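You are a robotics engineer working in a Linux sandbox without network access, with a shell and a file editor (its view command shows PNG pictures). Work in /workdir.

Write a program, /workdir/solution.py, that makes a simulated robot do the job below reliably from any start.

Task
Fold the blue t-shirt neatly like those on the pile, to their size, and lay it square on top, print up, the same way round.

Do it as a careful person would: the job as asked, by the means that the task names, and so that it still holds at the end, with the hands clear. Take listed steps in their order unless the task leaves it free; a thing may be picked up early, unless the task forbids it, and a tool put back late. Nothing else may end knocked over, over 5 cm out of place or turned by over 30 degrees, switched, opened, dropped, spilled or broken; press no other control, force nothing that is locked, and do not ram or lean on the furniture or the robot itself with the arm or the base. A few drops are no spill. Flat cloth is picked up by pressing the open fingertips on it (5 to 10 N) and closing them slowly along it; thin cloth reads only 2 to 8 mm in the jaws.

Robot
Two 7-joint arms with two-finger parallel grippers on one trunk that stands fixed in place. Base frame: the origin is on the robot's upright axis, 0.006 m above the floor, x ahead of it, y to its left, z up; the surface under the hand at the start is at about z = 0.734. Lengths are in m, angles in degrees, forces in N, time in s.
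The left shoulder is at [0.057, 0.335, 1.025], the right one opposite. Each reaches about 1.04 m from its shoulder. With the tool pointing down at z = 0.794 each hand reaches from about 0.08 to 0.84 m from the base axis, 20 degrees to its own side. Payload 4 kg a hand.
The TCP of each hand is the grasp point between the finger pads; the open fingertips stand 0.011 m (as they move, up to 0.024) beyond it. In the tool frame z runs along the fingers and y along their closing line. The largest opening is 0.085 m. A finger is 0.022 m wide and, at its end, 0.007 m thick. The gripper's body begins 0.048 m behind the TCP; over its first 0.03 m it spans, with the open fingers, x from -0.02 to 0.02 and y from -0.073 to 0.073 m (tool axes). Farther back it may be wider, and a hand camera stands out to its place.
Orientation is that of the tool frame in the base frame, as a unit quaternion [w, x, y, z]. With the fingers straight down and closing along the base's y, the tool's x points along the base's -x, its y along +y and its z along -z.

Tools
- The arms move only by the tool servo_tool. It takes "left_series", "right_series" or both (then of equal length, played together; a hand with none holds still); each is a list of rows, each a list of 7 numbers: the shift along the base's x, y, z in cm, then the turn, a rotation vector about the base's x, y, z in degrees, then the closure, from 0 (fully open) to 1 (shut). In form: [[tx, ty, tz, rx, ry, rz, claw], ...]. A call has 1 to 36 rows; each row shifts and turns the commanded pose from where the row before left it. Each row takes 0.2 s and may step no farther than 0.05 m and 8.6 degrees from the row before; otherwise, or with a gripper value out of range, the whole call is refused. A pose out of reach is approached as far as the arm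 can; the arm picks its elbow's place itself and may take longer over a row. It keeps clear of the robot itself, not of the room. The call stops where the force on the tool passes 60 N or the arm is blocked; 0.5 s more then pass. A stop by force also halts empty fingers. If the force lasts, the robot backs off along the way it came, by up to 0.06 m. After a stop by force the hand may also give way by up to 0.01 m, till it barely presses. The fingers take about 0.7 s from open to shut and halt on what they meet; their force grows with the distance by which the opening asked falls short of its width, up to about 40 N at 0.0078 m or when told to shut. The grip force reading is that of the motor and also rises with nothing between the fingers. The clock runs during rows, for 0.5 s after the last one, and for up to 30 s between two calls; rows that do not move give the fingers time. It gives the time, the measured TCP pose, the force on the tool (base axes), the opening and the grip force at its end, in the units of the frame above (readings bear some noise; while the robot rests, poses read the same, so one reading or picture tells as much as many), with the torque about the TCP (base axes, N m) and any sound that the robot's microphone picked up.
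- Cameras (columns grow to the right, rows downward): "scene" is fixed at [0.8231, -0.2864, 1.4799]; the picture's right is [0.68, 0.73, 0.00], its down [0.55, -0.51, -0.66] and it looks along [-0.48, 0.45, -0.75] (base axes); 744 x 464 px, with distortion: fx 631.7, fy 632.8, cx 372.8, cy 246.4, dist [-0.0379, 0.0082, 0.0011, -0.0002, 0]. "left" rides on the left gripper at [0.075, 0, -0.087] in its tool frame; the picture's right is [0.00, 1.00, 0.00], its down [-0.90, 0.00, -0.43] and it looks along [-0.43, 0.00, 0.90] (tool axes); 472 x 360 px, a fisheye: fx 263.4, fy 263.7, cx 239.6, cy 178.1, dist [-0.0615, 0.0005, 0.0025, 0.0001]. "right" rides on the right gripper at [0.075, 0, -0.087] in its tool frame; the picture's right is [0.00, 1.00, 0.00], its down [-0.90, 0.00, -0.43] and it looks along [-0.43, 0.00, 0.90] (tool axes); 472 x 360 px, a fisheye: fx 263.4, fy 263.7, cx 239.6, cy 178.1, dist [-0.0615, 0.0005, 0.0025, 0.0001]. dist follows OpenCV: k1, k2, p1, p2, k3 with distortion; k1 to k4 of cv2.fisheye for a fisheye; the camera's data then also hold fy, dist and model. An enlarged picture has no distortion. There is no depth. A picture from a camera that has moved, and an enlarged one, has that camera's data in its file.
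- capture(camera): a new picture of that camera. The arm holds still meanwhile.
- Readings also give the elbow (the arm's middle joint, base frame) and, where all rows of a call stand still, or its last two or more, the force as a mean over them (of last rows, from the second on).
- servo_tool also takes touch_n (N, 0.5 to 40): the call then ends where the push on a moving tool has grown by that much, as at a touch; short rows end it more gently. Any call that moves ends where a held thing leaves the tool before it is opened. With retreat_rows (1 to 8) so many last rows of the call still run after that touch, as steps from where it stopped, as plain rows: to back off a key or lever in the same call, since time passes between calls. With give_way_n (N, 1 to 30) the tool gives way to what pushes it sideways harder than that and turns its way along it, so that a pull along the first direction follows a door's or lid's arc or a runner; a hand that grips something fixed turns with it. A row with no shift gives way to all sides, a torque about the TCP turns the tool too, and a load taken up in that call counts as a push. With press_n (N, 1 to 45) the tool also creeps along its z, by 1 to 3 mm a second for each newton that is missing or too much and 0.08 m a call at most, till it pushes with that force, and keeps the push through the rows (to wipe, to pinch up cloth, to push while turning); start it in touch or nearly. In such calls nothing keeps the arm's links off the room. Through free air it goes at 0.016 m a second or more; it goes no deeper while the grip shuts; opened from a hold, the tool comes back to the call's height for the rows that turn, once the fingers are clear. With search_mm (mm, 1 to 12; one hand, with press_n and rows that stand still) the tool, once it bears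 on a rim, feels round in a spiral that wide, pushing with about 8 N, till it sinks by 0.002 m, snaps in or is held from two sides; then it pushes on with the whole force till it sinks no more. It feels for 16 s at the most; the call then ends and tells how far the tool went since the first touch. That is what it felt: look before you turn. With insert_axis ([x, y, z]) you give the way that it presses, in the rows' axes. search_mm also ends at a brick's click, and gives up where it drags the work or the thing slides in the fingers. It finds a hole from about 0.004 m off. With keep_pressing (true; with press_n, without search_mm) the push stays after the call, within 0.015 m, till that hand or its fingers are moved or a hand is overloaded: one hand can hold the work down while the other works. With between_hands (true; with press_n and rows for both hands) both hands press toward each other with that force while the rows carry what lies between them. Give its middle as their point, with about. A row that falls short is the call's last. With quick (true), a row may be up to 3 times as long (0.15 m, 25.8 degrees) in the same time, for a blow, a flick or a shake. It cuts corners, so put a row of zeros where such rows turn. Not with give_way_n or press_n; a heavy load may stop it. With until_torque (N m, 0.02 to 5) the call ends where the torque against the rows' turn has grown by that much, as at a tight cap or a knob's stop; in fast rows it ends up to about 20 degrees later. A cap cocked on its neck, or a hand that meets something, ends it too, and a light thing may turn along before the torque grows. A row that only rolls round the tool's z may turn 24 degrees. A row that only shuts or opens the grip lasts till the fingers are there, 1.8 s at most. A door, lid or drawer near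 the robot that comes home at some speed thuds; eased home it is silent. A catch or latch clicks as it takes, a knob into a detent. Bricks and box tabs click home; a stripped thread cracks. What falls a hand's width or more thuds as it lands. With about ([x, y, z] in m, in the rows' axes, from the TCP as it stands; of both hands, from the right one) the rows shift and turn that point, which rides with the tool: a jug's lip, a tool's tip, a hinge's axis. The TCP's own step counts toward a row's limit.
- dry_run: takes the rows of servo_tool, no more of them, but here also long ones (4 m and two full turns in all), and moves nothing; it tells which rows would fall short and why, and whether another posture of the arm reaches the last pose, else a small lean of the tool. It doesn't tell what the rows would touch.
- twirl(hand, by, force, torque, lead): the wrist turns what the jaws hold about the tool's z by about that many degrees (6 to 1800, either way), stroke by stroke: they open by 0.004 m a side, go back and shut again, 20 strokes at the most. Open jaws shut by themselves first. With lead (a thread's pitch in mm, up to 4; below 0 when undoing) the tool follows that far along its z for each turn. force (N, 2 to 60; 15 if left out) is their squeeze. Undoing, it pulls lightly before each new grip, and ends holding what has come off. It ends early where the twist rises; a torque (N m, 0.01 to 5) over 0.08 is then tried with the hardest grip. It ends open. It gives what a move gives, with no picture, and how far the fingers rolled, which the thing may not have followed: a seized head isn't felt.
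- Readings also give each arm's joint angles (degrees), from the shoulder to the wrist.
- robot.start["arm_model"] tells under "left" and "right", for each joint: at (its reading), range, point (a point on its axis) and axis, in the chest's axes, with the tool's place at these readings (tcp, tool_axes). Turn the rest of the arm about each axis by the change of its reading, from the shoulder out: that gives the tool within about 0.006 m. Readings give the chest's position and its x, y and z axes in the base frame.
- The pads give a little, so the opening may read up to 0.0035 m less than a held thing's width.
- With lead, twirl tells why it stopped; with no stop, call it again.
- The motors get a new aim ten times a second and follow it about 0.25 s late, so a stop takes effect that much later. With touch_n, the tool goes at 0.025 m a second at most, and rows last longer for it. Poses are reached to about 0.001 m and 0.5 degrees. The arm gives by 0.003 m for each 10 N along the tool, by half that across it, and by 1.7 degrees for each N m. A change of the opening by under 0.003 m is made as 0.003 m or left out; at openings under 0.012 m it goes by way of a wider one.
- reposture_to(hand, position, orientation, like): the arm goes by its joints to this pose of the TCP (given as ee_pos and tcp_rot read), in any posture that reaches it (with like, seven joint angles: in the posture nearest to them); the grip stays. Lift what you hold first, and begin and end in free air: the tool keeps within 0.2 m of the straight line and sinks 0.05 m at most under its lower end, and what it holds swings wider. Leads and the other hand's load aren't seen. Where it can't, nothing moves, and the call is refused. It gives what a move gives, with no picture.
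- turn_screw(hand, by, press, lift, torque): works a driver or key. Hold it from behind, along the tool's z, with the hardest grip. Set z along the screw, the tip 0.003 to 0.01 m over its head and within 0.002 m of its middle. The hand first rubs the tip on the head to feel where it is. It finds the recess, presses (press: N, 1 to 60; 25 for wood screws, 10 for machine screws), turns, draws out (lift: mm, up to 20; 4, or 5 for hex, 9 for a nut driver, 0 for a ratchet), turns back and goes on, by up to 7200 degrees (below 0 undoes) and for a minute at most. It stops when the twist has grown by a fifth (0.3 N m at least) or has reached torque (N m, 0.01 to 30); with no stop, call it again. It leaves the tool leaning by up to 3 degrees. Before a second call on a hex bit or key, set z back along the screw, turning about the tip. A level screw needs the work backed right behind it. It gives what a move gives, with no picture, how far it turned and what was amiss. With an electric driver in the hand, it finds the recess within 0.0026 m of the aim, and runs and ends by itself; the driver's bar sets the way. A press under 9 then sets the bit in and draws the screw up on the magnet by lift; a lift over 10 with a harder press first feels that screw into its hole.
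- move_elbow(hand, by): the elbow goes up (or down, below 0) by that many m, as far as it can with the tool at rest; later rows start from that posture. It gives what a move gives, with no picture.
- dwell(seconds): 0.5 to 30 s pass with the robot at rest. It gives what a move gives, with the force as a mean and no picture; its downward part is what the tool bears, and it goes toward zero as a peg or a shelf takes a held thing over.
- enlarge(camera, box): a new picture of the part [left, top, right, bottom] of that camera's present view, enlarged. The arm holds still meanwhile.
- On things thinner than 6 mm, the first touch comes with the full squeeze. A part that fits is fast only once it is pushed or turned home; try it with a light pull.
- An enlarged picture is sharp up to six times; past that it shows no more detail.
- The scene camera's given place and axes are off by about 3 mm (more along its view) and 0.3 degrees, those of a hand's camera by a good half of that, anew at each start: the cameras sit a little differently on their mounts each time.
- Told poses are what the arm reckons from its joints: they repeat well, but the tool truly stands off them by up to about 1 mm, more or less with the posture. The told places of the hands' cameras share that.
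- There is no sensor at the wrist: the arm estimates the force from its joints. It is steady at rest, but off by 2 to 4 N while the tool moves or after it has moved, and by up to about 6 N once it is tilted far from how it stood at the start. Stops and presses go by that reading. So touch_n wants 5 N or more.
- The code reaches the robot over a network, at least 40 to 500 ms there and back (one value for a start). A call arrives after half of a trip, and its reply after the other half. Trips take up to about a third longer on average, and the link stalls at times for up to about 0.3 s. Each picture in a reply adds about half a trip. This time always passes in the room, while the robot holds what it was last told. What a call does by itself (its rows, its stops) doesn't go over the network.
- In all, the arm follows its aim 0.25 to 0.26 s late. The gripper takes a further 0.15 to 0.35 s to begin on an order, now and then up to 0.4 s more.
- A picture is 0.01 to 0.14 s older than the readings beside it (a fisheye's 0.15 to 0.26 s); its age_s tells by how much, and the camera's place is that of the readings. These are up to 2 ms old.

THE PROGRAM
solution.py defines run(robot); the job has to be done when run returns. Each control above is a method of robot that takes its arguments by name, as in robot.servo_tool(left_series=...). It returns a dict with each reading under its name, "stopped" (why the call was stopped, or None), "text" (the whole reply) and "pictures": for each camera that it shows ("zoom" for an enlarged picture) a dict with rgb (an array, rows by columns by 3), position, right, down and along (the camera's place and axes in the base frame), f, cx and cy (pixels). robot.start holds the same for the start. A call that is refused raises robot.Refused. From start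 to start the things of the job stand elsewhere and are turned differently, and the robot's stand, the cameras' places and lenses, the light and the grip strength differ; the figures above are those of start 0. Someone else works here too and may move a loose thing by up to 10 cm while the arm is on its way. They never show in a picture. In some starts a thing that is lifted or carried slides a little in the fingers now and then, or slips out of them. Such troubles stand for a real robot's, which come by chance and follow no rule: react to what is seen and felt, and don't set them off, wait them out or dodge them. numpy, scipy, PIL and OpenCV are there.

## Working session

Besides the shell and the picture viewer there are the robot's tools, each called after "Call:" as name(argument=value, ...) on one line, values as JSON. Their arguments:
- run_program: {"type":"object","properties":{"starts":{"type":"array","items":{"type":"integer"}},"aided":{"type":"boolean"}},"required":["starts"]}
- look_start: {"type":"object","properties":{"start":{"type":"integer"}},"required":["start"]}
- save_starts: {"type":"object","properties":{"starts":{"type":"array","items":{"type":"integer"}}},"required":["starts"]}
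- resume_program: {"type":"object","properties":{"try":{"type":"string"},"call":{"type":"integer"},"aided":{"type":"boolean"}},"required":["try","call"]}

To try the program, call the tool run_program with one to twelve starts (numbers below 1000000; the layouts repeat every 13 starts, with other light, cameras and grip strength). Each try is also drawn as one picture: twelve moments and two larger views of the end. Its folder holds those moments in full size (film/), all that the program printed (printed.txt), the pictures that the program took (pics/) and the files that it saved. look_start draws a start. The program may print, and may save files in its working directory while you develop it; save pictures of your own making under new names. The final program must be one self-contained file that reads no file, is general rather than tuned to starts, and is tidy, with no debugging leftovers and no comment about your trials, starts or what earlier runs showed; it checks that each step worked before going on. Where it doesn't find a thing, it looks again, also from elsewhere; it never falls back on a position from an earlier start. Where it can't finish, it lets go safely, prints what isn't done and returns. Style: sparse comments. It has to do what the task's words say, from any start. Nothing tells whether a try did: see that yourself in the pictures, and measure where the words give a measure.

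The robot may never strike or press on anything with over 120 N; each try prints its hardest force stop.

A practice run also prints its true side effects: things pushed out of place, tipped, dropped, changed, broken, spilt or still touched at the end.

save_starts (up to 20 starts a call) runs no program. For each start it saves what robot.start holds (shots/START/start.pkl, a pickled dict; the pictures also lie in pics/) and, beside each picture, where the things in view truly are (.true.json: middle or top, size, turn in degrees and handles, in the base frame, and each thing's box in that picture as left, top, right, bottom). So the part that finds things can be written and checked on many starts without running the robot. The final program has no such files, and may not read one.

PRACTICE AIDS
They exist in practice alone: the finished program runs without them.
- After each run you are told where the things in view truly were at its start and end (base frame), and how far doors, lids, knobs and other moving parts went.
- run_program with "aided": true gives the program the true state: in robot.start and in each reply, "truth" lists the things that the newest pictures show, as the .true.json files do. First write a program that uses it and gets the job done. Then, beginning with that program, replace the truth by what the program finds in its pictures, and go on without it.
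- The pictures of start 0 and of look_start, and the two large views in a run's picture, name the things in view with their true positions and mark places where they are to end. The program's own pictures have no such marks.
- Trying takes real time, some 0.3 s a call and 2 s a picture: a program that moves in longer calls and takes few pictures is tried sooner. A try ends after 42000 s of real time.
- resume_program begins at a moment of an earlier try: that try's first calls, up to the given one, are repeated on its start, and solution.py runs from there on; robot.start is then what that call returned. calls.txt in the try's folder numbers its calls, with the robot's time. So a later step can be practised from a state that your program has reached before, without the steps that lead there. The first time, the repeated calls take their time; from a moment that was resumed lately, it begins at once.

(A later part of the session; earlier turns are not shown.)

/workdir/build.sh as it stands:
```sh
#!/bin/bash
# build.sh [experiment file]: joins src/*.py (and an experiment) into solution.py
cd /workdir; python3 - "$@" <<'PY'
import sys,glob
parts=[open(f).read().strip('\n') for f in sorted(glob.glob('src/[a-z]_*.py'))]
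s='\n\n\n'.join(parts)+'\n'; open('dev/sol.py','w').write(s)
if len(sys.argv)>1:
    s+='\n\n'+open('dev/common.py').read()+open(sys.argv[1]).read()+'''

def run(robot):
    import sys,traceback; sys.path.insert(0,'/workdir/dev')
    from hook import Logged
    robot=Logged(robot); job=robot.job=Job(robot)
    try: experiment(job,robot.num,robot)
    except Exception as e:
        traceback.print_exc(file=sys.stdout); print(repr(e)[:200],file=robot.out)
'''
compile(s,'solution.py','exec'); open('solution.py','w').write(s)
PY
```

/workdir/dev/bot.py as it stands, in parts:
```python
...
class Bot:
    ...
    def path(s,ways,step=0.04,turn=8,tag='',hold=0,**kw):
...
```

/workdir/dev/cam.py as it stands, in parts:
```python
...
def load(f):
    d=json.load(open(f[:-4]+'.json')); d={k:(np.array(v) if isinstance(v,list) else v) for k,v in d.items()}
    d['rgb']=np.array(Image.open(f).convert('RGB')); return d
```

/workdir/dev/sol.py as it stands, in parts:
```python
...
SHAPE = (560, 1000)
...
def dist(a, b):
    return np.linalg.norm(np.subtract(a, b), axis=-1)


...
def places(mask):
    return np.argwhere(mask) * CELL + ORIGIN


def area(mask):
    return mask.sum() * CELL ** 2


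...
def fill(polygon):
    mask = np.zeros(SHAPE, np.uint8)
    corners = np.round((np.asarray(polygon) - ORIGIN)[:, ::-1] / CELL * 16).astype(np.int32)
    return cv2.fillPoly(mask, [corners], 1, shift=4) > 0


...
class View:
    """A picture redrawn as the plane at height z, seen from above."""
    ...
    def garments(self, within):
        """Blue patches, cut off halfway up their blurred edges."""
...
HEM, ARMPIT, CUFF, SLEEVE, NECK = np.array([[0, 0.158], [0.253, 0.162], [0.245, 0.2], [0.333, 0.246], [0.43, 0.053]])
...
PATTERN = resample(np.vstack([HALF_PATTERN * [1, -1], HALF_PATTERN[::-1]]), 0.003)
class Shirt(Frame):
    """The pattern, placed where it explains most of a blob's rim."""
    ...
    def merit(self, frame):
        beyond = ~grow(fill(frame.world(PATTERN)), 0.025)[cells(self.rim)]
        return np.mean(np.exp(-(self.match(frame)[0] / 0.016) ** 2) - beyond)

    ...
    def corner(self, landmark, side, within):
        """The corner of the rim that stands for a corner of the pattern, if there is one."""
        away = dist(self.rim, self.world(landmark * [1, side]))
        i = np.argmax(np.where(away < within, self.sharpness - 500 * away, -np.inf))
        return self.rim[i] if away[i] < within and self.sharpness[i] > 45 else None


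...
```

```bash
cd /workdir && cat src/c_job.py dev/common.py dev/e3.py dev/e2.py; ls dev runs
```

```text
# ---------------------------------------------------------------- the job

def arc(start, end, rise, land, count=7):
    t = np.linspace(0, np.pi, count)
    share = (1 - np.cos(t)) / 2 * 0.6 + 0.4 * t / np.pi
    return np.c_[start + share[:, None] * (end - start), rise * np.sin(t) + land * share]


class Job:
    def __init__(self, robot):
        self.rig = Rig(robot)

    def park(self, hands=HANDS):
        self.rig.go([{h: self.rest[h] for h in hands}], 0.4)
        if len(hands) == 2:
            for hand in hands:
                self.rig.raise_elbow(hand)

    def survey(self):
        rig = self.rig
        self.rest = {h: np.array([0.38, 0.2 * SIDE[h], 1.27, 180, 25, 0, 0]) for h in HANDS}
        for hand in sorted(HANDS, key=lambda h: SIDE[h] * rig.aim[h][1]):
            rig.reposture(hand, self.rest[hand])
        rig.robot.dwell(seconds=0.5)
        views = {h: rig.view(h) for h in HANDS}
        self.table = Table(views.values())
        found = views["right"].garments(self.table.mask)
        self.pile = max((Parcel(g) for g in found), key=lambda p: area(p.motif))
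        free = places(grow(self.table.mask, -0.07) & ~grow(np.any(found, 0), 0.13))
        spot = free[np.argmin(dist(free, [0.5, 0.2]))]
        rig.z = rig.feel_table("left", spot)
        low = self.table.local(self.pile.rim)[:, 1].max()
        v = min(max(self.table.local([0.6, 0])[1], low + 0.31), self.table.left - 0.32)
        u = max(0.25, 0.55 - self.table.world([0, v])[0])
        self.bench = Frame(self.table.world([u, v]), self.table.angle)
        self.rest["left"][:2] = 0.49, max(self.bench.origin[1], 0.08)
        self.rest["left"][4] = 33 + heading([0.63, self.bench.origin[0] - 0.78])
        self.rest["right"][:2] = 0.5, min(self.rest["left"][1] - 0.33, -0.12)
        self.park()

    def shirt(self, hand="left"):
        view = self.rig.view(hand)
        found = [g for g in view.garments(grow(self.table.mask, 0.02) & ~grow(self.pile.mask, 0.03))]
        if not found:
            raise Failure("the shirt was not found")
        return found[0]

    def step_aside(self, hand):
        self.rig.go([{hand: np.array([0.55, 0.35 if hand == "right" else 0.55, 1.25, 180, 25, -10, 0])
                      * [1, SIDE[hand], 1, 1, 1, SIDE[hand], 1]}], 0.4)

    def draw_out(self, xy, out, centre):
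        """Hang the shirt from one point and trail it along the bench."""
        rig, bench = self.rig, self.bench
        path = np.array([[0, 0.18, 0.58], [-0.05, 0.23, 0.5], [-0.06, 0.1, 0.36], [-0.05, -0.09, 0.17],
                         [-0.035, -0.21, 0.04], [-0.03, -0.24, 0.008]])
        points = np.vstack([np.r_[xy, 0], np.r_[(xy + centre) / 2, 0.15], np.r_[centre, 0.42],
                            np.c_[bench.world(path[:, :2]), path[:, 2]]])
        turn = wrap(bench.angle - 90 - heading(out)) * np.clip(np.arange(len(points)) / 2 - 0.5, 0, 1)
        cost, steps = rig.plan([Track(points, heading(out) + 90, turn=turn)], ["left"])
        print("draw_out", cost)
        self.step_aside("right")
        rig.pinch(steps)
        rig.follow(steps, 2, 5, 0.35)
        rig.shake(steps, 4)
        rig.follow(steps, 5, speed=0.35)
        rig.release(steps)
        self.park()

    def spread(self, grips, facings, ends, angle, drop, speed=0.35, shakes=3, spare=15, across=0):
        """Hang the shirt from two points and lay it down towards the heading `angle`."""
        rig, frame = self.rig, Frame(np.mean(ends, 0), angle)
        run = drop + 0.04
        path = np.array([[0.1 - run, drop + 0.11, 90], [-run, drop + 0.02, 90], [-0.68 * run, 0.68 * drop, 75],
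                         [-0.38 * run, 0.34 * drop, 55], [-0.05, 0.04, 15], [0, 0.008, 0]])
        middle, line, aim = np.mean(grips, 0), grips[0] - grips[1], frame.local(ends)
        swing = wrap(heading(frame.y * aim[0, 1]) - heading(line))
        tracks = []
        for side, grip, facing, (ahead, aside) in zip((1, -1), grips, facings, aim):
            points = [np.r_[grip, 0]]
            for share, height in ((0, 0.1), (0.3, 0.55 * drop), (0.65, 0.9 * drop)):
                centre = middle + share * (frame.world([path[0, 0], 0]) - middle)
                half = (1 - share) * dist(line, 0) / 2 + share * abs(aside)
                points.append(np.r_[centre + side * half * towards(heading(line) + share * swing), height + share * ahead])
            for x, height, slope in path:
                x, height = np.array([x, height]) + ahead * towards(slope)
                points.append(np.r_[frame.world([x, aside]), height])
            tilt = np.r_[np.zeros(len(points) - 3), 10, 25, 30][:, None] * -frame.x
            turn = (swing + wrap(angle - facing - swing)) * np.r_[0, 0, 0.3, 0.65, np.ones(len(path))]
            tracks.append(Track(points, facing + across, spare, turn, tilt))
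        cost, steps = rig.plan(tracks)
        print("spread", cost, list(steps))
        rig.pinch(steps)
        rig.follow(steps, 2, 6, 0.3)
        if shakes:
            rig.shake(steps, 5, shakes)
        rig.view("scene")
        rig.follow(steps, 6, speed=speed)
        rig.release(steps)
        self.park()

    def fold(self, starts, ends, across, land=0.012, rise=0.4, tilt=30, closure=HALF, speed=0.15):
        rig, tracks = self.rig, []
        for start, end in zip(starts, ends):
            points = arc(start, end, rise * dist(start, end), land)
            lean = np.linspace(0, tilt, len(points))[:, None] * unit(start - end)
            tracks.append(Track(points, across, 15, tilt=lean))
        cost, steps = rig.plan(tracks)
        print("fold", cost, {h: (round(s[0][1]), s[0][2].round(), s[-1][2].round()) for h, s in steps.items()})
        if len(steps) == 1:
            self.step_aside(OTHER[next(iter(steps))])
        rig.pinch(steps, closure)
        rig.follow(steps, speed=speed)
        rig.release(steps)
        self.park()
def keys(robot):
    t=[t for t in robot.truth if 'neck' in t][0]; return np.array(t['own_corners']+[t['neck']])[:,:2]
def diagonal(job,robot):
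    bench=job.bench; fake='fake' in vars(robot)
    mask=job.shirt(); rim,centre=outline(mask),places(mask).mean(0)
    i=np.argmax(sharpness(rim,4)+sharpness(rim)+600*dist(rim,centre)); out=normals(rim,8)[i]
    job.draw_out(rim[i]-0.016*out,out,centre)
    rim=outline(job.shirt()); N=normals(rim,8); S=0.0003*sharpness(rim)
    ij=list(np.unravel_index(np.argmax(dist(rim[:,None],rim[None])+S+S[:,None]),(len(rim),)*2)); ij.sort(key=lambda i:-rim[i,1])
    g=rim[ij]-0.016*N[ij]
    if fake: g=bench.world([[-0.1,0.21],[-0.03,-0.24]])
    D=Frame(bench.world([0.11,0.03]),DANG); w=dist(*g)/2+0.008
    job.spread(g,[heading(g[0]-g[1])-90]*2,D.world([[0,w],[0,-w]]),D.angle,0.28,spare=40)
    return D
def experiment(job,n,robot):
    global DANG
    v=n//13%4 if n>12 else n%4; fake='fake' in vars(robot)
    DANG=25 if v==3 else -10
    job.survey(); print(job.rig.z,job.bench.origin); B=job.bench
    D=diagonal(job,robot)
    rim=outline(job.shirt()); S=sharpness(rim); K=keys(robot); N=normals(rim,4); L=len(rim)
    I=[np.argmax(S-3000*dist(rim,k)) for k in K[:4]]
    P=lambda k,s,d: rim[(I[k]+int(s/0.003))%L]-d*N[(I[k]+int(s/0.003))%L]
    if fake:
        K=D.world([[0,0.23],[-0.235,0.085],[-0.15,-0.24],[-0.18,-0.04]]); P=lambda k,s,d:K[k]
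    lat=heading(K[1]-K[0]); up0=lat+90; up1=up0-62
    if v==0: job.spread([P(1,0.02,0.008),P(2,0.005,0.014)],[lat+180]*2,B.world([[0.145,0.19],[0.215,-0.12]]),B.angle,0.41)
    if v==1: job.spread([P(1,0.02,0.008),P(2,0.07,0.01)],[lat+180]*2,B.world([[0.145,0.19],[0.175,-0.16]]),B.angle,0.39)
    if v==2: job.spread([P(3,0.03,0.008),P(2,0.03,0.008)],[up1,up0+180],B.world([[-0.11,0.2],[-0.11,-0.2]]),B.angle+180,0.35)
    if v==3: job.spread([P(0,0.06,0.004),P(1,-0.02,0.006)],[up0]*2,B.world([[0.2,0.1],[0.2,-0.135]]),B.angle,0.44)
    job.shirt(); job.shirt('right')
def keys(robot):
    t=[t for t in robot.truth if 'neck' in t][0]; return np.array(t['own_corners']+[t['neck']])[:,:2]
def unfold(job,n,robot,speed=0.35,shakes=3):
    bench=job.bench
    mask=job.shirt(); rim,centre=outline(mask),places(mask).mean(0)
    i=np.argmax(sharpness(rim,4)+sharpness(rim)+600*dist(rim,centre)); out=normals(rim,8)[i]
    job.draw_out(rim[i]-0.016*out,out,centre)
    rim=outline(job.shirt()); N=normals(rim,8); S=0.0003*sharpness(rim)
    ij=list(np.unravel_index(np.argmax(dist(rim[:,None],rim[None])+S+S[:,None]),(len(rim),)*2)); ij.sort(key=lambda i:-rim[i,1])
    g=rim[ij]-0.016*N[ij]
    if 'fake' in vars(robot): g=bench.world([[-0.1,0.21],[-0.03,-0.24]])
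    D=Frame(bench.world([0.1,0.03]),min(heading(bench.origin)+20,35))
    job.spread(g,N[ij],dist(*g)+0.015,D.angle,D.origin,0.28)
    rim=outline(job.shirt()); N=normals(rim,8); S=sharpness(rim); K=keys(robot)
    ij=[np.argmax(S-3000*dist(rim,k)) for k in K[:2]]; g=rim[ij]-0.018*N[ij]
    if 'fake' in vars(robot): g=D.world([[0,0.23],[-0.235,0.085]])
    job.spread(g,N[ij],0.275,bench.angle+0.25*heading(bench.origin),bench.world([0.2,0]),0.44,speed,shakes)
    job.shirt(); job.shirt('right')
def experiment(job,n,robot):
    job.survey(); print(job.rig.z,job.bench.origin)
    unfold(job,n,robot,[0.24,0.4,0.6][n%3])
    for side in (1,-1):
        if side==1:
            K=keys(robot); h=K[:2].mean(0); F=Frame(h,heading(K[4]-h))
            if 'fake' in vars(robot): F=Frame(job.bench.world([0.215,0]),job.bench.angle+180+0.25*heading(job.bench.origin))
        L=F.local(keys(robot))
        if 'fake' in vars(robot): L=np.array([[0,.15],[0,-.15],[.32,.235],[.32,-.235]])
        hem=L[:2][np.argmax(side*L[:2,1])]+[0.03,-side*0.012]; sl=L[2:4][np.argmax(side*L[2:4,1])]+[0.005,-side*0.015]
        st=np.array([hem,sl]); en=st*[1,-1]+[0,side*2*0.088]
        for part in ([[1],[0]] if n%13 in (0,7,8,9) else [[0,1]]):
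            job.fold(F.world(st[part]),F.world(en[part]),F.angle+90*(n%2),closure=[0.5,0.62][n//2%2])
        job.shirt()
    st=np.array([[0.41,0.07],[0.41,-0.07]]); en=np.array([[0.03,0.07],[0.03,-0.07]])
    job.fold(F.world(st),F.world(en),F.angle+90*(n//4%2),land=0.02,rise=0.42)
    job.shirt(); job.shirt('right'); job.rig.view('scene')
dev:
__pycache__
bench.py
bot.py
cam.py
common.py
e1.py
e2.py
e3.py
grips.py
hook.py
kin.py
mock.py
mont.py
old_b_move.py
sol.py
t1.py
t2.py
t3.py
top.py

runs:
002_start13
003_start2
004_start0
004_start1
004_start10
004_start11
004_start2
004_start3
004_start4
004_start5
004_start6
004_start7
004_start8
004_start9
005_start106
005_start119
005_start132
005_start145
005_start15
005_start2
005_start28
005_start41
005_start54
005_start67
005_start80
005_start93
006_start106
006_start119
006_start132
006_start145
006_start15
006_start2
006_start28
006_start41
006_start54
006_start67
006_start80
006_start93
007_start0
007_start1
007_start10
007_start11
007_start2
007_start3
007_start4
007_start5
007_start6
007_start7
007_start8
007_start9
008_start0
008_start1
008_start10
008_start11
008_start2
008_start3
008_start4
008_start5
008_start6
008_start7
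008_start8
008_start9
009_start0
009_start1
009_start10
009_start11
009_start2
009_start3
009_start4
009_start5
009_start6
009_start7
009_start8
009_start9
010_start0
010_start1
010_start10
010_start11
010_start2
010_start3
010_start4
010_start5
010_start6
010_start7
010_start8
010_start9
```

```bash
cd /workdir && cat dev/hook.py dev/mock.py dev/top.py dev/mont.py dev/t3.py dev/grips.py; ls runs/010_start0 runs/010_start0/*/ | head -80; cat runs/010_start0/calls.txt | tail -70
```

```text
import os,sys,re,time,pickle,traceback
import numpy as np
class Logged:
    def __init__(s,robot):
        s.r=robot; s.start=dict(robot.start); s.Refused=robot.Refused; s.n=0; s.t0=time.time(); s.job=None; s.truth=robot.start.get('truth')
        if 'arm_model' not in s.start: s.start['arm_model']=pickle.load(open('/workdir/shots/2/start.pkl','rb'))['arm_model']
        s.num=int(re.search(r'start(\d+)',os.getcwd()).group(1)); s.out=sys.stdout
        sys.stdout=open('log.txt','w',buffering=1); np.set_printoptions(precision=3,suppress=True,linewidth=200); os.makedirs('caps',exist_ok=True)
    def __getattr__(s,name):
        def call(**kw):
            who='/'.join(f.name for f in traceback.extract_stack()[:-1] if f.filename.endswith('solution.py') and f.name not in('run','go','move','<module>','<lambda>','experiment'))
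            try: r=getattr(s.r,name)(**kw)
            except s.Refused as e:
                s.n+=1; print(f'#{s.n}',who,'REFUSED',e); raise
            s.n+=1
            if name=='capture':
                tr=r.get('truth'); s.truth=tr or s.truth
                import json; from PIL import Image
                p=r['pictures'][kw['camera']]; f=f"caps/{s.n:03d}_{kw['camera']}"
                Image.fromarray(p['rgb']).save(f+'.png')
                json.dump({**{k:(v.tolist() if hasattr(v,'tolist') else v) for k,v in p.items() if k!='rgb'},'truth':json.dumps(tr),'z':float(s.job.rig.z) if s.job else 0.74,'who':who},open(f+'.json','w'))
                print(f'#{s.n} cap',kw['camera'],who,*[(t['own_corners'],t['neck'],t['lies_open']) for t in tr or [] if 'neck' in t])
            elif 'left_ee_pos' in r:
                print(f"#{s.n} {who} t={r['clock']:.1f} real={time.time()-s.t0:.0f}",*[f"{h[0].upper()}{np.array(r[h+'_ee_pos'])} F{np.round(r[h+'_force']).astype(int)} w{r[h+'_gripper_width']*1000:.1f} g{r[h+'_grasp_force']:.0f}" for h in('left','right') if h+'_series' in kw or kw.get('hand')==h],f"e{r['right_elbow'][1]:.2f}",r['stopped'] or '',*[f'{k}: {v}' for k,v in r.items() if 'reach' in k or 'sound' in k])
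            return r
        return call
# kinematic stand-in: checks rows and joint limits, shows a fixed top view
import os,sys,glob,pickle; sys.path[:0]=['/workdir/dev']
sys.path.insert(0,'/workdir')
import numpy as np
from solution import *
from cam import load
class Mock:
    class Refused(Exception): pass
    def __init__(s,i):
        s.start=pickle.load(open(f'/workdir/shots/{i}/start.pkl','rb')); s.i=i; s.t=0
        s.arms={h:Arm(s.start['arm_model'][h],np.array(s.start['chest position'])) for h in HANDS}
        s.q={h:np.radians(s.start[h+'_joint angles']) for h in HANDS}; s.c={h:0 for h in HANDS}; s.ey=0; s.gap=1
    def state(s,stopped=None):
        r={'stopped':stopped,'text':'','clock':s.t}
        for h in HANDS:
            p,R,P,_=s.arms[h].forward(s.q[h]); x,y,z,w=Rotation.from_matrix(R).as_quat()
            r.update({h+'_ee_pos':p.tolist(),h+'_tcp_rot':[w,x,y,z],h+'_elbow':P[3].tolist(),h+'_gripper_width':max(0.004,0.085*(1-s.c[h])),h+'_grasp_force':30,h+'_force':[0,0,0],h+'_joint angles':np.degrees(s.q[h]).tolist()})
        return r
    def dwell(s,seconds): return s.state()
    def reposture_to(s,hand,position,orientation,like):
        s.q[hand]=np.radians(like); assert dist(s.arms[hand].forward(s.q[hand])[0],position)<0.003; return s.state()
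    def move_elbow(s,hand,by):
        a=s.arms[hand]; q=s.q[hand]; p,R,_,_=a.forward(q)
        for _ in range(60):
            y,Ry,P,A=a.forward(q); J=np.vstack([np.cross(A,y-P).T,A.T]); n=np.linalg.svd(J)[2][-1]; g=np.cross(A[:3],P[3]-P[:3])[:,2]@n[:3]
            q=q+np.clip(2*g,-.05,.05)*n+np.linalg.pinv(J)@np.r_[p-y,Rotation.from_matrix(R@Ry.T).as_rotvec()]
        s.q[hand]=q; s.t+=2; return s.state()
    def capture(s,camera):
        return {'pictures':{camera:load(sorted(glob.glob(f'/workdir/runs/004_start{s.i}/pics/*_{camera}.png'))[-1])}}
    def servo_tool(s,quick=False,touch_n=None,**kw):
        import traceback
        who='/'.join(f.name for f in traceback.extract_stack()[:-1] if f.filename.endswith('solution.py') and f.name not in('go','move','experiment'))
        hs=[h for h in HANDS if h+'_series' in kw]; tg={h:list(s.arms[h].forward(s.q[h])[:2]) for h in hs}; said=set()
        for k in range(len(kw[hs[0]+'_series'])):
            s.t+=0.2
            for h in hs:
                row=np.array(kw[h+'_series'][k]); m=3 if quick else 1; a=s.arms[h]
                assert dist(row[:3],0)<=5*m and dist(row[3:6],0)<=8.6*m and 0<=row[6]<=1,row
                tg[h]=[tg[h][0]+row[:3]/100,Rotation.from_rotvec(row[3:6],degrees=True).as_matrix()@tg[h][1]]; s.c[h]=row[6]; q=s.q[h]
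                for _ in range(6):
                    y,Ry,P,A=a.forward(q); e=np.r_[tg[h][0]-y,Rotation.from_matrix(tg[h][1]@Ry.T).as_rotvec()]
                    J=np.vstack([np.cross(A,y-P).T,A.T]); q=q+J.T@np.linalg.solve(J@J.T+1e-5*np.eye(6),e)
                s.q[h]=q; bad=(q<a.range[:,0]+0.03)|(q>a.range[:,1]-0.03)
                if (bad.any() or dist(e,0)>0.003) and h not in said: said.add(h); print('  LIMIT',who,h,k,np.degrees(q).round(),y.round(2))
                if h=='right': s.ey=min(s.ey,P[3][1],P[5][1])
                if touch_n and len(hs)==1 and y[2]<0.762: return s.state('touch')
            B=[]
            for h in HANDS:
                p,R,P,_=s.arms[h].forward(s.q[h]); B.append(np.vstack([p+HAND_BALLS[:,:3]@R.T]+[a+t*(b-a) for a,b in((P[5],P[3]),(P[3],P[1])) for t in(0,.33,.66)]))
            r=np.minimum(RADII,0.055); G=dist(B[0][:,None],B[1][None])-r-r[:,None]; g=G.min(); s.gap=min(s.gap,g)
            if g<0.02 and 'g' not in said: said.add('g'); print('  CLOSE',who,k,round(g,3),np.unravel_index(G.argmin(),G.shape))
        s.t+=1
        if os.environ.get("Q"): print(who,*[np.degrees(s.q[h]).round().astype(int) for h in hs])
        return s.state()
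if __name__=='__main__':
    import time,json; np.set_printoptions(precision=3,suppress=True,legacy='1.25')
    for i in map(int,sys.argv[1:] or range(12)):
        m=Mock(i); j=Job(m); m.fake=1; m.truth=[{'own_corners':np.random.rand(4,3).tolist(),'neck':[0,0,0]}]; t=time.time()
        try: experiment(j,i,m)
        except Failure as e: print(repr(e))
        print('==',i,j.bench.origin.round(2),round(m.t),round(m.ey,2),round(m.gap,3),round(time.time()-t))
# top.py cols size  files... : top views around the shirt with true keypoints
import sys,json; sys.path.insert(0,'/workdir/dev')
import numpy as np, cv2
from cam import *; from mont import mont
def top(f,half=0.36,res=0.0015,c=None,gain=True,dz=0.005):
    p=load(f); tr=[t for t in json.loads(p['truth']) or [] if 'neck' in t] if 'truth' in p else []
    if c is None:
        if tr: c=np.mean(tr[0]['own_corners'],0)[:2]
        else:
            import sol
            v=sol.View(p,p['z']+dz); box=sol.fill([[0.2,-0.6],[1,-0.6],[1,0.7],[0.2,0.7]]); g=v.garments(box); c=sol.places(g[0]).mean(0) if g else np.array([0.6,0])
    k=dict(x0=c[0]-half,x1=c[0]+half,y0=c[1]-half,y1=c[1]+half,res=res)
    im=ortho(p,p['z']+dz,**k)
    if gain:
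        b=(im[...,2].astype(int)-im[...,0]>8); m=np.median(im[...,2][b]) if b.any() else 100
        im=np.clip(255*(im/255.)**(np.log(150/255)/np.log(max(m,10)/255)),0,255).astype(np.uint8)
    for x in np.arange(np.ceil(k['x0']*10)/10,k['x1'],0.1): r=int((k['x1']-x)/res); im[r,:10]=(255,0,0); cv2.putText(im,f'{x:.1f}',(10,r+4),0,0.4,(255,0,0))
    for y in np.arange(np.ceil(k['y0']*10)/10,k['y1'],0.1): q=min(int((k['y1']-y)/res),im.shape[1]-1); im[-10:,q]=(255,0,0); cv2.putText(im,f'{y:.1f}',(q-10,im.shape[0]-12),0,0.4,(255,0,0))
    for t in tr:
        for n,q in zip(['H0','H1','S0','S1','N'],t['own_corners']+[t['neck']]):
            u=(int((k['y1']-q[1])/res),int((k['x1']-q[0])/res)); cv2.circle(im,u,2,(255,0,0),-1); cv2.putText(im,n,(u[0]+3,u[1]),0,0.4,(0,160,0))
    cv2.putText(im,f.split('runs/')[-1].replace('caps/','')[:-4],(40,12),0,0.45,(200,0,0))
    return im
if __name__=='__main__':
    import os
    half=float(os.environ.get('H',0.36)); h=int(sys.argv[2])
    mont([top(f,half,2*half/h,dz=float(os.environ.get('DZ',0.005))) for f in sys.argv[3:]],'/workdir/v/m.png',int(sys.argv[1]),h)
import sys
from PIL import Image, ImageDraw
def mont(files,out,cols=3,h=540):
    ims=[Image.open(f).convert('RGB') if isinstance(f,str) else Image.fromarray(f) for f in files]
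    ims=[i.resize((int(i.width*h/i.height),h),Image.LANCZOS) for i in ims]
    w=max(i.width for i in ims); rows=(len(ims)+cols-1)//cols
    W=Image.new('RGB',(w*min(cols,len(ims)),h*rows))
    for k,i in enumerate(ims):
        if isinstance(files[k],str): ImageDraw.Draw(i).text((3,3),files[k].replace('runs/','').replace('pics/',''),fill=(0,255,0))
        W.paste(i,(k%cols*w,k//cols*h))
    W.save(out)
if __name__=='__main__':
    mont(sys.argv[3:],'/workdir/v/m.png',int(sys.argv[1]),int(sys.argv[2]))
import sys,json,glob,time; sys.path[:0]=['dev']
from sol import *; from cam import load; from mont import mont
np.set_printoptions(precision=3,suppress=True,legacy='1.25')
ims=[]
for f in sys.argv[1:]:
    p=load(f); t=[t for t in json.loads(p['truth']) if 'neck' in t][0]; K=np.array(t['own_corners']+[t['neck']])[:,:2]
    v=View(p,p['z']+0.005); g=min(v.garments(np.ones(SHAPE,bool)),key=lambda g:dist(places(g).mean(0),K.mean(0))); t0=time.time(); s=Shirt(g)
    im=np.clip(v.rgb,0,255).astype(np.uint8); im[cells(s.world(PATTERN))]=(255,0,0)
    for side in(1,-1):
        for L,w in((HEM,0.04),(SLEEVE,0.07)):
            c=s.corner(L,side,w)
            if c is not None: cv2.circle(im,tuple(int(x) for x in cells(c))[::-1],4,(0,200,0) if side>0 else (255,0,255),1)
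    r,c=cells(s.world([0.22,0])); im=np.pad(im,((200,200),(200,200),(0,0)))[r+50:r+350,c+50:c+350][::-1,::-1].copy()
    cv2.putText(im,f"{f[5:-18]} m{s.merit(s):.2f} g{np.mean(s.gaps<0.012):.2f} a{area(s.mask)/area(fill(PATTERN+[0.3,0])):.2f}",(2,12),0,0.42,(200,0,0)); ims.append(im)
print(time.time()-t0); mont(ims,'v/m.png',7,280)
# grips.py RUN : widths after each pinch and at the end of the carry
import sys,glob,re
for d in sorted(glob.glob(f'/workdir/runs/{sys.argv[1]}_start*'),key=lambda d:int(d.split('start')[1])):
    out=[]; L=[l for l in open(d+'/log.txt') if l[0]=='#' and ' t=' in l and 'reposture' not in l]
    for a,b in zip(L,L[1:]+['# x']):
        na,nb=a.split()[1].split('/')[-1],b.split()[1].split('/')[-1]; w='+'.join(f'{x}/{g}' for x,g in re.findall(r'w(-?[\d.]+) g(\d+)',a))
        if na=='pinch' and nb!='pinch': out.append(' | '+w)
        if na=='follow' and nb not in('follow','shake'): out.append('>'+'+'.join(re.findall(r'w(-?[\d.]+)',a)))
    print(d.split('start')[1],''.join(out))
runs/010_start0:
calls.txt
caps
film
film.png
log.txt
pics
printed.txt
solution.py

runs/010_start0/caps/:
004_left.json
004_left.png
005_right.json
005_right.png
011_left.json
011_left.png
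024_left.json
024_left.png
032_scene.json
032_scene.png
037_left.json
037_left.png
045_scene.json
045_scene.png
051_left.json
051_left.png
052_right.json
052_right.png

runs/010_start0/film/:
00_0s.png
01_20s.png
02_32s.png
03_43s.png
04_56s.png
05_72s.png
06_84s.png
07_91s.png
08_104s.png
09_120s.png
10_132s.png
11_142s.png

runs/010_start0/pics/:
000_left.json
000_left.png
000_right.json
000_right.png
000_scene.json
000_scene.png
006_left.json
006_left.png
007_right.json
007_right.png
015_left.json
015_left.png
034_left.json
034_left.png
045_scene.json
045_scene.png
052_left.json
052_left.png
062_scene.json
062_scene.png
070_left.json
070_left.png
071_right.json
071_right.png
1 9.4 s reposture_to
2 19.6 s reposture_to
3 20.8 s dwell
4 21.0 s capture
5 21.4 s capture
6 24.7 s servo_tool
7 29.2 s servo_tool
8 31.5 s servo_tool
9 32.8 s servo_tool
10 35.3 s servo_tool
11 35.5 s capture
12 38.0 s servo_tool
13 40.0 s servo_tool
14 41.7 s servo_tool
15 43.1 s servo_tool
16 45.5 s servo_tool
17 50.0 s servo_tool
18 52.7 s reposture_to
19 56.5 s servo_tool
20 60.5 s servo_tool
21 63.5 s servo_tool
22 67.0 s servo_tool
23 71.5 s reposture_to
24 71.7 s capture
25 75.5 s servo_tool
26 78.0 s reposture_to
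27 79.9 s servo_tool
28 81.4 s servo_tool
29 83.9 s servo_tool
30 87.2 s servo_tool
31 90.8 s servo_tool
32 91.0 s capture
33 95.1 s servo_tool
34 98.4 s servo_tool
35 101.3 s servo_tool
36 104.4 s reposture_to
37 104.6 s capture
38 108.5 s servo_tool
39 110.9 s reposture_to
40 112.7 s servo_tool
41 114.2 s servo_tool
42 116.6 s servo_tool
43 120.3 s servo_tool
44 124.4 s servo_tool
45 124.5 s capture
46 129.2 s servo_tool
47 131.5 s servo_tool
48 134.0 s servo_tool
49 137.0 s reposture_to
50 141.1 s reposture_to
51 141.3 s capture
52 141.7 s capture
```

View /workdir/start0/pics/000_scene.png

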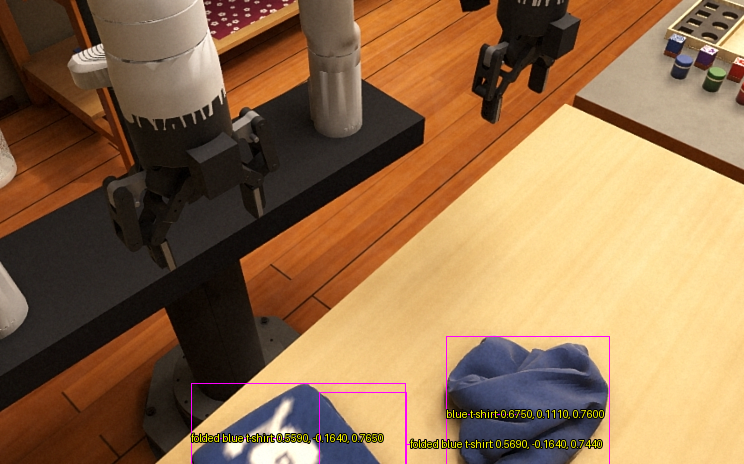

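```bash
cd /workdir && fs=""; for s in 0 4 8; do fs="$fs $(ls runs/010_start$s/caps/*_left.png | tail -4 | tr '\n' ' ')"; done; H=0.33 python3 dev/top.py 4 450 $fs; cat runs/010_start0/printed.txt | tail -20; grep -v "^#.*t=" runs/010_start0/log.txt
```

```text
#4 cap left survey/view ([[0.691, 0.1, 0.735], [0.672, 0.165, 0.735], [0.66, 0.205, 0.739], [0.721, 0.024, 0.735]], [0.703, 0.223, 0.735], 0.24)
#5 cap right survey/view ([[0.691, 0.1, 0.735], [0.672, 0.165, 0.735], [0.66, 0.205, 0.739], [0.721, 0.024, 0.735]], [0.703, 0.223, 0.735], 0.24)
0.7341 [0.612 0.266]
#11 cap left diagonal/shirt/view ([[0.691, 0.1, 0.735], [0.672, 0.165, 0.735], [0.66, 0.205, 0.739], [0.721, 0.024, 0.735]], [0.703, 0.223, 0.735], 0.24)
draw_out 6.075281394634821
offsets [-0.3] [3]
#24 cap left diagonal/shirt/view ([[0.481, 0.457, 0.746], [0.501, 0.365, 0.736], [0.557, 0.158, 0.735], [0.498, 0.226, 0.735]], [0.582, 0.039, 0.738], 0.4)
spread 10.717919399938072 ['left', 'right']
offsets [1.7 1.1] [0, 1]
#32 cap scene diagonal/spread/view ([[0.541, 0.57, 1.136], [0.511, 0.411, 0.888], [0.47, 0.138, 0.971], [0.458, 0.302, 0.932]], [0.459, 0.138, 1.119], 0.16)
#37 cap left shirt/view ([[0.755, 0.527, 0.745], [0.509, 0.41, 0.738], [0.545, 0.091, 0.76], [0.517, 0.293, 0.738]], [0.669, 0.09, 0.75], 0.56)
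spread 50.45076565567885 ['left', 'right']
offsets [1.7 2.9] [0, 2]
#45 cap scene spread/view ([[0.394, 0.472, 0.94], [0.421, 0.456, 1.22], [0.448, 0.115, 1.303], [0.434, 0.176, 0.83]], [0.505, 0.105, 1.06], 0.12)
#51 cap left shirt/view ([[0.467, 0.481, 0.741], [0.765, 0.49, 0.74], [0.868, 0.164, 0.752], [0.396, 0.138, 0.739]], [0.651, 0.095, 0.736], 0.91)
#52 cap right shirt/view ([[0.467, 0.481, 0.741], [0.765, 0.49, 0.74], [0.868, 0.164, 0.752], [0.396, 0.138, 0.739]], [0.651, 0.095, 0.736], 0.91)
```

View /workdir/v/m.png

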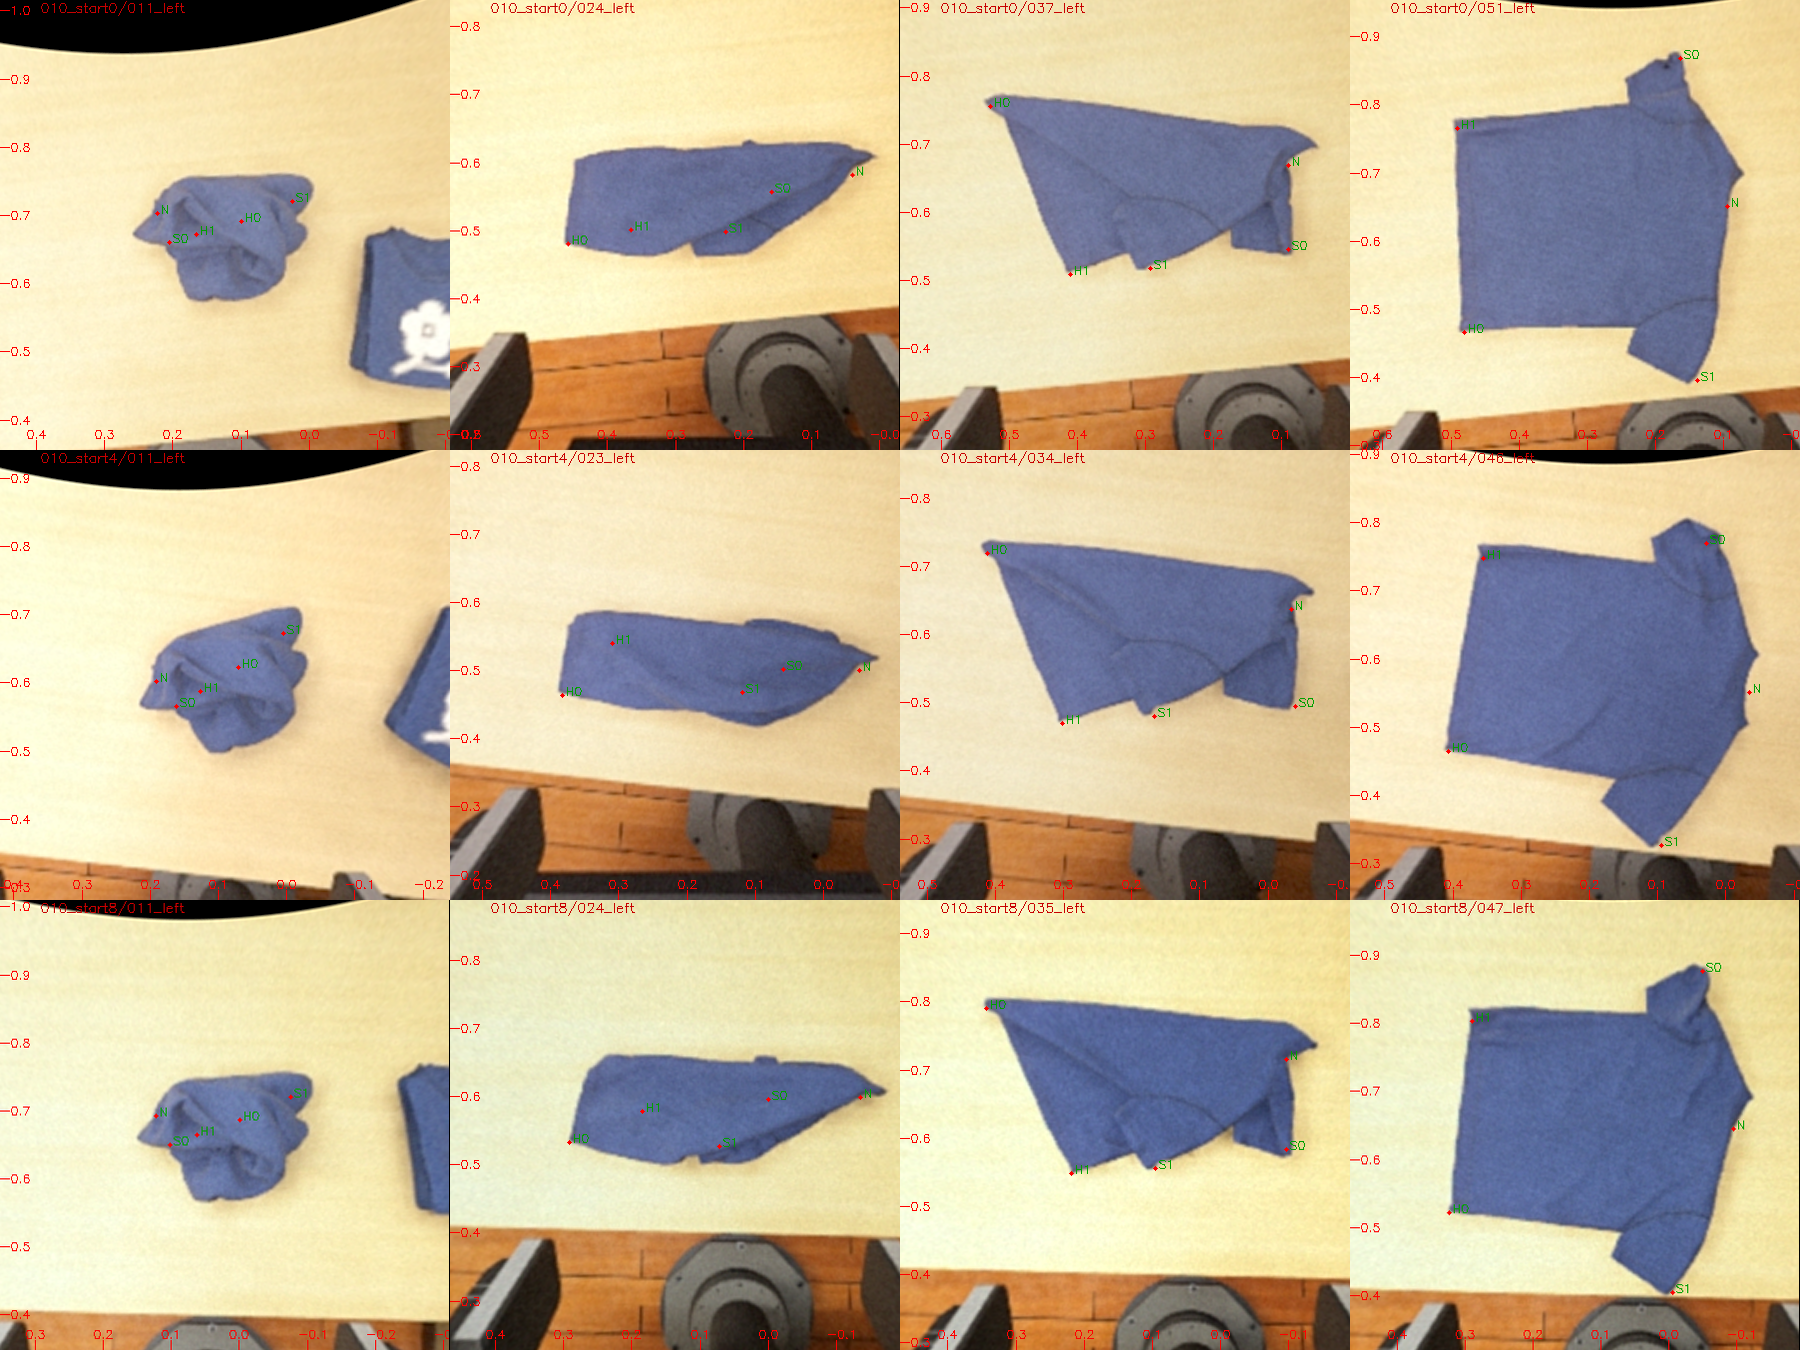

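```bash
cd /workdir && ./build.sh dev/e3.py && cat > dev/t4.py <<'E'
import sys,json,glob,time,pickle; sys.path[:0]=['dev']
from sol import *; from cam import load
np.set_printoptions(precision=3,suppress=True,legacy='1.25')
out=[]
for f in sorted(glob.glob('runs/0*/caps/*_left.png')):
    p=load(f)
    if 'survey' in p.get('who','survey'): continue
    tr=[t for t in json.loads(p['truth']) or [] if 'neck' in t]
    if not tr: continue
    t=tr[0]; K=np.array(t['own_corners']+[t['neck']])[:,:2]
    if t['lies_open']<0.3: continue
    v=View(p,p['z']+0.005); G=v.garments(np.ones(SHAPE,bool))
    if not G: continue
    g=min(G,key=lambda g:dist(places(g).mean(0),K.mean(0)))
    out.append((f,np.packbits(g),K,t['lies_open']))
pickle.dump(out,open('dev/masks.pkl','wb')); print(len(out))
E
python3 dev/t4.py; cat > dev/t5.py <<'E'
import sys,pickle; sys.path[:0]=['dev']
from sol import *
A=area(fill(PATTERN+[0.3,0])); R=[]
for f,g,K,op in pickle.load(open('dev/masks.pkl','rb')):
    g=np.unpackbits(g).reshape(SHAPE)>0; s=Shirt(g); res=[]
    for side in(1,-1):
        h,c=s.corner(HEM,side,0.04),s.corner(SLEEVE,side,0.07)
        if h is None or c is None: continue
        ok=min(max(dist(h,K[a]),dist(c,K[b])) for a,b in((1,2),(0,3)))
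        near=dist(PATTERN,HEM*[1,side])<0.09
        res.append(f"[{'ok' if ok<0.04 else 'BAD'} {ok:.3f} d{dist(h,c):.2f} h{s.gaps[near].mean():.3f}]")
    R.append((area(s.mask)/A,f"{f[6:-9].replace('_start',':').replace('/caps/','/')} a{area(s.mask)/A:.2f} m{s.merit(s):.2f} "+''.join(res)))
R.sort()
print(sum('ok' in r for a,r in R),'ok of',len(R))
for a,r in R:
    if 'BAD' in r or (0.5<a<0.7): print(r)
E
python3 dev/t5.py
```

```text
118
51 ok of 118
09:2/051 a0.41 m0.34 [BAD 0.323 d0.35 h0.003]
09:0/071 a0.43 m0.38 [BAD 0.289 d0.31 h0.023]
09:0/058 a0.45 m0.43 [BAD 0.317 d0.34 h0.004]
09:6/057 a0.47 m0.42 [BAD 0.049 d0.31 h0.007]
09:8/055 a0.54 m0.30 
09:1/055 a0.54 m0.40 
09:1/048 a0.54 m0.42 
07:2/025 a0.54 m0.47 [ok 0.029 d0.29 h0.003]
09:5/032 a0.55 m0.44 [ok 0.028 d0.31 h0.011]
09:5/049 a0.55 m0.38 
09:0/033 a0.55 m0.36 
09:6/049 a0.55 m0.41 [BAD 0.050 d0.36 h0.002]
09:9/031 a0.56 m0.41 [ok 0.035 d0.30 h0.013]
10:2/037 a0.56 m0.42 [BAD 0.042 d0.29 h0.013]
09:3/032 a0.56 m0.41 [ok 0.022 d0.31 h0.019]
09:11/053 a0.56 m0.43 
10:9/036 a0.56 m0.47 [BAD 0.043 d0.30 h0.005]
10:3/037 a0.57 m0.41 [ok 0.020 d0.31 h0.008]
09:7/035 a0.57 m0.41 [BAD 0.044 d0.30 h0.003]
10:5/036 a0.57 m0.46 [ok 0.032 d0.30 h0.006]
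10:0/037 a0.57 m0.40 [ok 0.005 d0.32 h0.020]
10:11/034 a0.57 m0.44 [BAD 0.047 d0.30 h0.006]
09:1/032 a0.57 m0.46 [ok 0.008 d0.30 h0.014]
07:8/025 a0.57 m0.49 [ok 0.018 d0.31 h0.002]
09:4/032 a0.57 m0.41 [ok 0.023 d0.32 h0.009]
10:8/035 a0.57 m0.40 [ok 0.009 d0.31 h0.022]
09:6/031 a0.57 m0.47 [ok 0.028 d0.31 h0.007]
09:7/044 a0.57 m0.43 [ok 0.022 d0.32 h0.002]
09:2/032 a0.58 m0.41 [ok 0.008 d0.33 h0.004]
10:1/036 a0.58 m0.43 [BAD 0.055 d0.28 h0.003]
09:8/032 a0.58 m0.45 [ok 0.009 d0.33 h0.009]
09:11/030 a0.59 m0.50 [ok 0.030 d0.31 h0.003]
10:6/037 a0.59 m0.41 [ok 0.006 d0.32 h0.018]
08:8/033 a0.60 m0.51 [ok 0.007 d0.34 h0.007]
10:7/039 a0.60 m0.47 [ok 0.009 d0.34 h0.009]
07:1/027 a0.60 m0.61 [ok 0.010 d0.33 h0.002]
10:4/034 a0.60 m0.49 [ok 0.008 d0.34 h0.005]
08:4/032 a0.61 m0.61 [ok 0.009 d0.34 h0.004]
07:5/027 a0.61 m0.61 [ok 0.008 d0.33 h0.003]
08:6/030 a0.61 m0.57 [ok 0.004 d0.32 h0.006]
09:10/029 a0.61 m0.43 [ok 0.010 d0.31 h0.014]
07:11/027 a0.61 m0.62 [ok 0.010 d0.33 h0.002]
10:10/034 a0.61 m0.51 [ok 0.010 d0.33 h0.003]
09:11/047 a0.61 m0.44 [BAD 0.064 d0.35 h0.008]
08:5/034 a0.61 m0.57 [ok 0.009 d0.33 h0.004]
07:0/026 a0.62 m0.58 [ok 0.014 d0.33 h0.002]
07:6/025 a0.62 m0.56 [ok 0.009 d0.33 h0.003]
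07:9/028 a0.62 m0.59 [ok 0.008 d0.31 h0.004]
09:0/042 a0.62 m0.31 
08:0/031 a0.63 m0.57 [ok 0.005 d0.34 h0.007]
07:3/027 a0.63 m0.63 [ok 0.010 d0.33 h0.002]
08:4/049 a0.64 m0.57 
09:8/041 a0.64 m0.38 [BAD 0.044 d0.32 h0.002]
08:5/051 a0.64 m0.56 [BAD 0.060 d0.36 h0.002]
07:4/025 a0.65 m0.63 [ok 0.016 d0.32 h0.002]
09:2/042 a0.65 m0.44 
09:3/041 a0.66 m0.56 [ok 0.013 d0.33 h0.002]
09:6/041 a0.71 m0.53 [BAD 0.045 d0.37 h0.003]
08:5/044 a0.81 m0.54 [BAD 0.061 d0.32 h0.015]
08:0/040 a0.84 m0.58 [BAD 0.042 d0.37 h0.002]
10:11/046 a0.89 m0.65 [BAD 0.040 d0.34 h0.006]
```

```bash
cd /workdir && r(){ echo runs/0$1_start$2/caps/$3_left.png; }; H=0.29 python3 dev/top.py 5 360 $(r 10 2 037) $(r 10 9 036) $(r 10 11 034) $(r 10 1 036) $(r 09 0 033) $(r 10 5 036) $(r 10 6 037) $(r 10 7 039) $(r 10 10 034) $(r 09 7 035) $(r 07 1 027) $(r 07 5 027) $(r 08 4 032) $(r 08 0 031) $(r 07 3 027); sed -n '/def spread/,/self.park/p' runs/008_start4/solution.py; sed -n '/^def experiment/,/^def run/p' runs/008_start4/solution.py
```

```text
    def spread(self, grips, outs, span, angle, end, drop, speed=0.35, shakes=3):
        """Hang the shirt from two points and lay it down towards the heading `angle`.

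        The first grip ends on the left of that heading, and their middle at `end`."""
        rig, frame = self.rig, Frame(end, angle)
        run = drop + 0.04
        path = np.array([[0.1 - run, drop + 0.11], [-run, drop + 0.02], [-0.68 * run, 0.68 * drop],
                         [-0.38 * run, 0.34 * drop], [-0.06, 0.035], [0, 0.008]])
        middle, line = np.mean(grips, 0), grips[0] - grips[1]
        swing = wrap(angle + 90 - heading(line))
        tracks = []
        for side, grip, out in zip((1, -1), grips, outs):
            points = [np.r_[grip, 0]]
            for share, height in ((0, 0.1), (0.3, 0.55 * drop), (0.65, 0.9 * drop)):
                centre = middle + share * (frame.world([path[0, 0], 0]) - middle)
                width = dist(line, 0) + share * (span - dist(line, 0))
                points.append(np.r_[centre + side * width / 2 * towards(heading(line) + share * swing), height])
            points += [np.r_[frame.world([x, side * span / 2]), height] for x, height in path]
            tilt = np.r_[np.zeros(len(points) - 3), 10, 25, 30][:, None] * -frame.x
            tracks.append(Track(points, heading(out) + 90, turn=swing * np.r_[0, 0, 0.3, 0.65, np.ones(len(path))],
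                                tilt=tilt))
        cost, steps = rig.plan(tracks)
        print("spread", cost, list(steps))
        rig.pinch(steps)
        rig.follow(steps, 2, 6, 0.3)
        if shakes:
            rig.shake(steps, 5, shakes)
        rig.view("scene")
        rig.follow(steps, 6, speed=speed)
        rig.release(steps)
        self.park()
def experiment(job,n,robot):
    job.survey(); print(job.rig.z,job.bench.origin)
    unfold(job,n,robot,[0.24,0.4,0.6][n%3])
    for side in (1,-1):
        if side==1:
            K=keys(robot); h=K[:2].mean(0); F=Frame(h,heading(K[4]-h))
            if hasattr(robot,'fake'): F=Frame(job.bench.world([0.215,0]),job.bench.angle+180+0.25*heading(job.bench.origin))
        L=F.local(keys(robot))
        if hasattr(robot,'fake'): L=np.array([[0,.15],[0,-.15],[.32,.235],[.32,-.235]])
        hem=L[:2][np.argmax(side*L[:2,1])]+[0.03,-side*0.012]; sl=L[2:4][np.argmax(side*L[2:4,1])]+[0.005,-side*0.015]
        st=np.array([hem,sl]); en=st*[1,-1]+[0,side*2*0.088]
        for part in ([[1],[0]] if n%13 in (0,7,8,9) else [[0,1]]):
            job.fold(F.world(st[part]),F.world(en[part]),F.angle+90*(n%2),closure=[0.5,0.62][n//2%2])
        job.shirt()
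    st=np.array([[0.41,0.07],[0.41,-0.07]]); en=np.array([[0.03,0.07],[0.03,-0.07]])
    job.fold(F.world(st),F.world(en),F.angle+90*(n//4%2),land=0.02,rise=0.42)
    job.shirt(); job.shirt('right'); job.rig.view('scene')


def run(robot):
```

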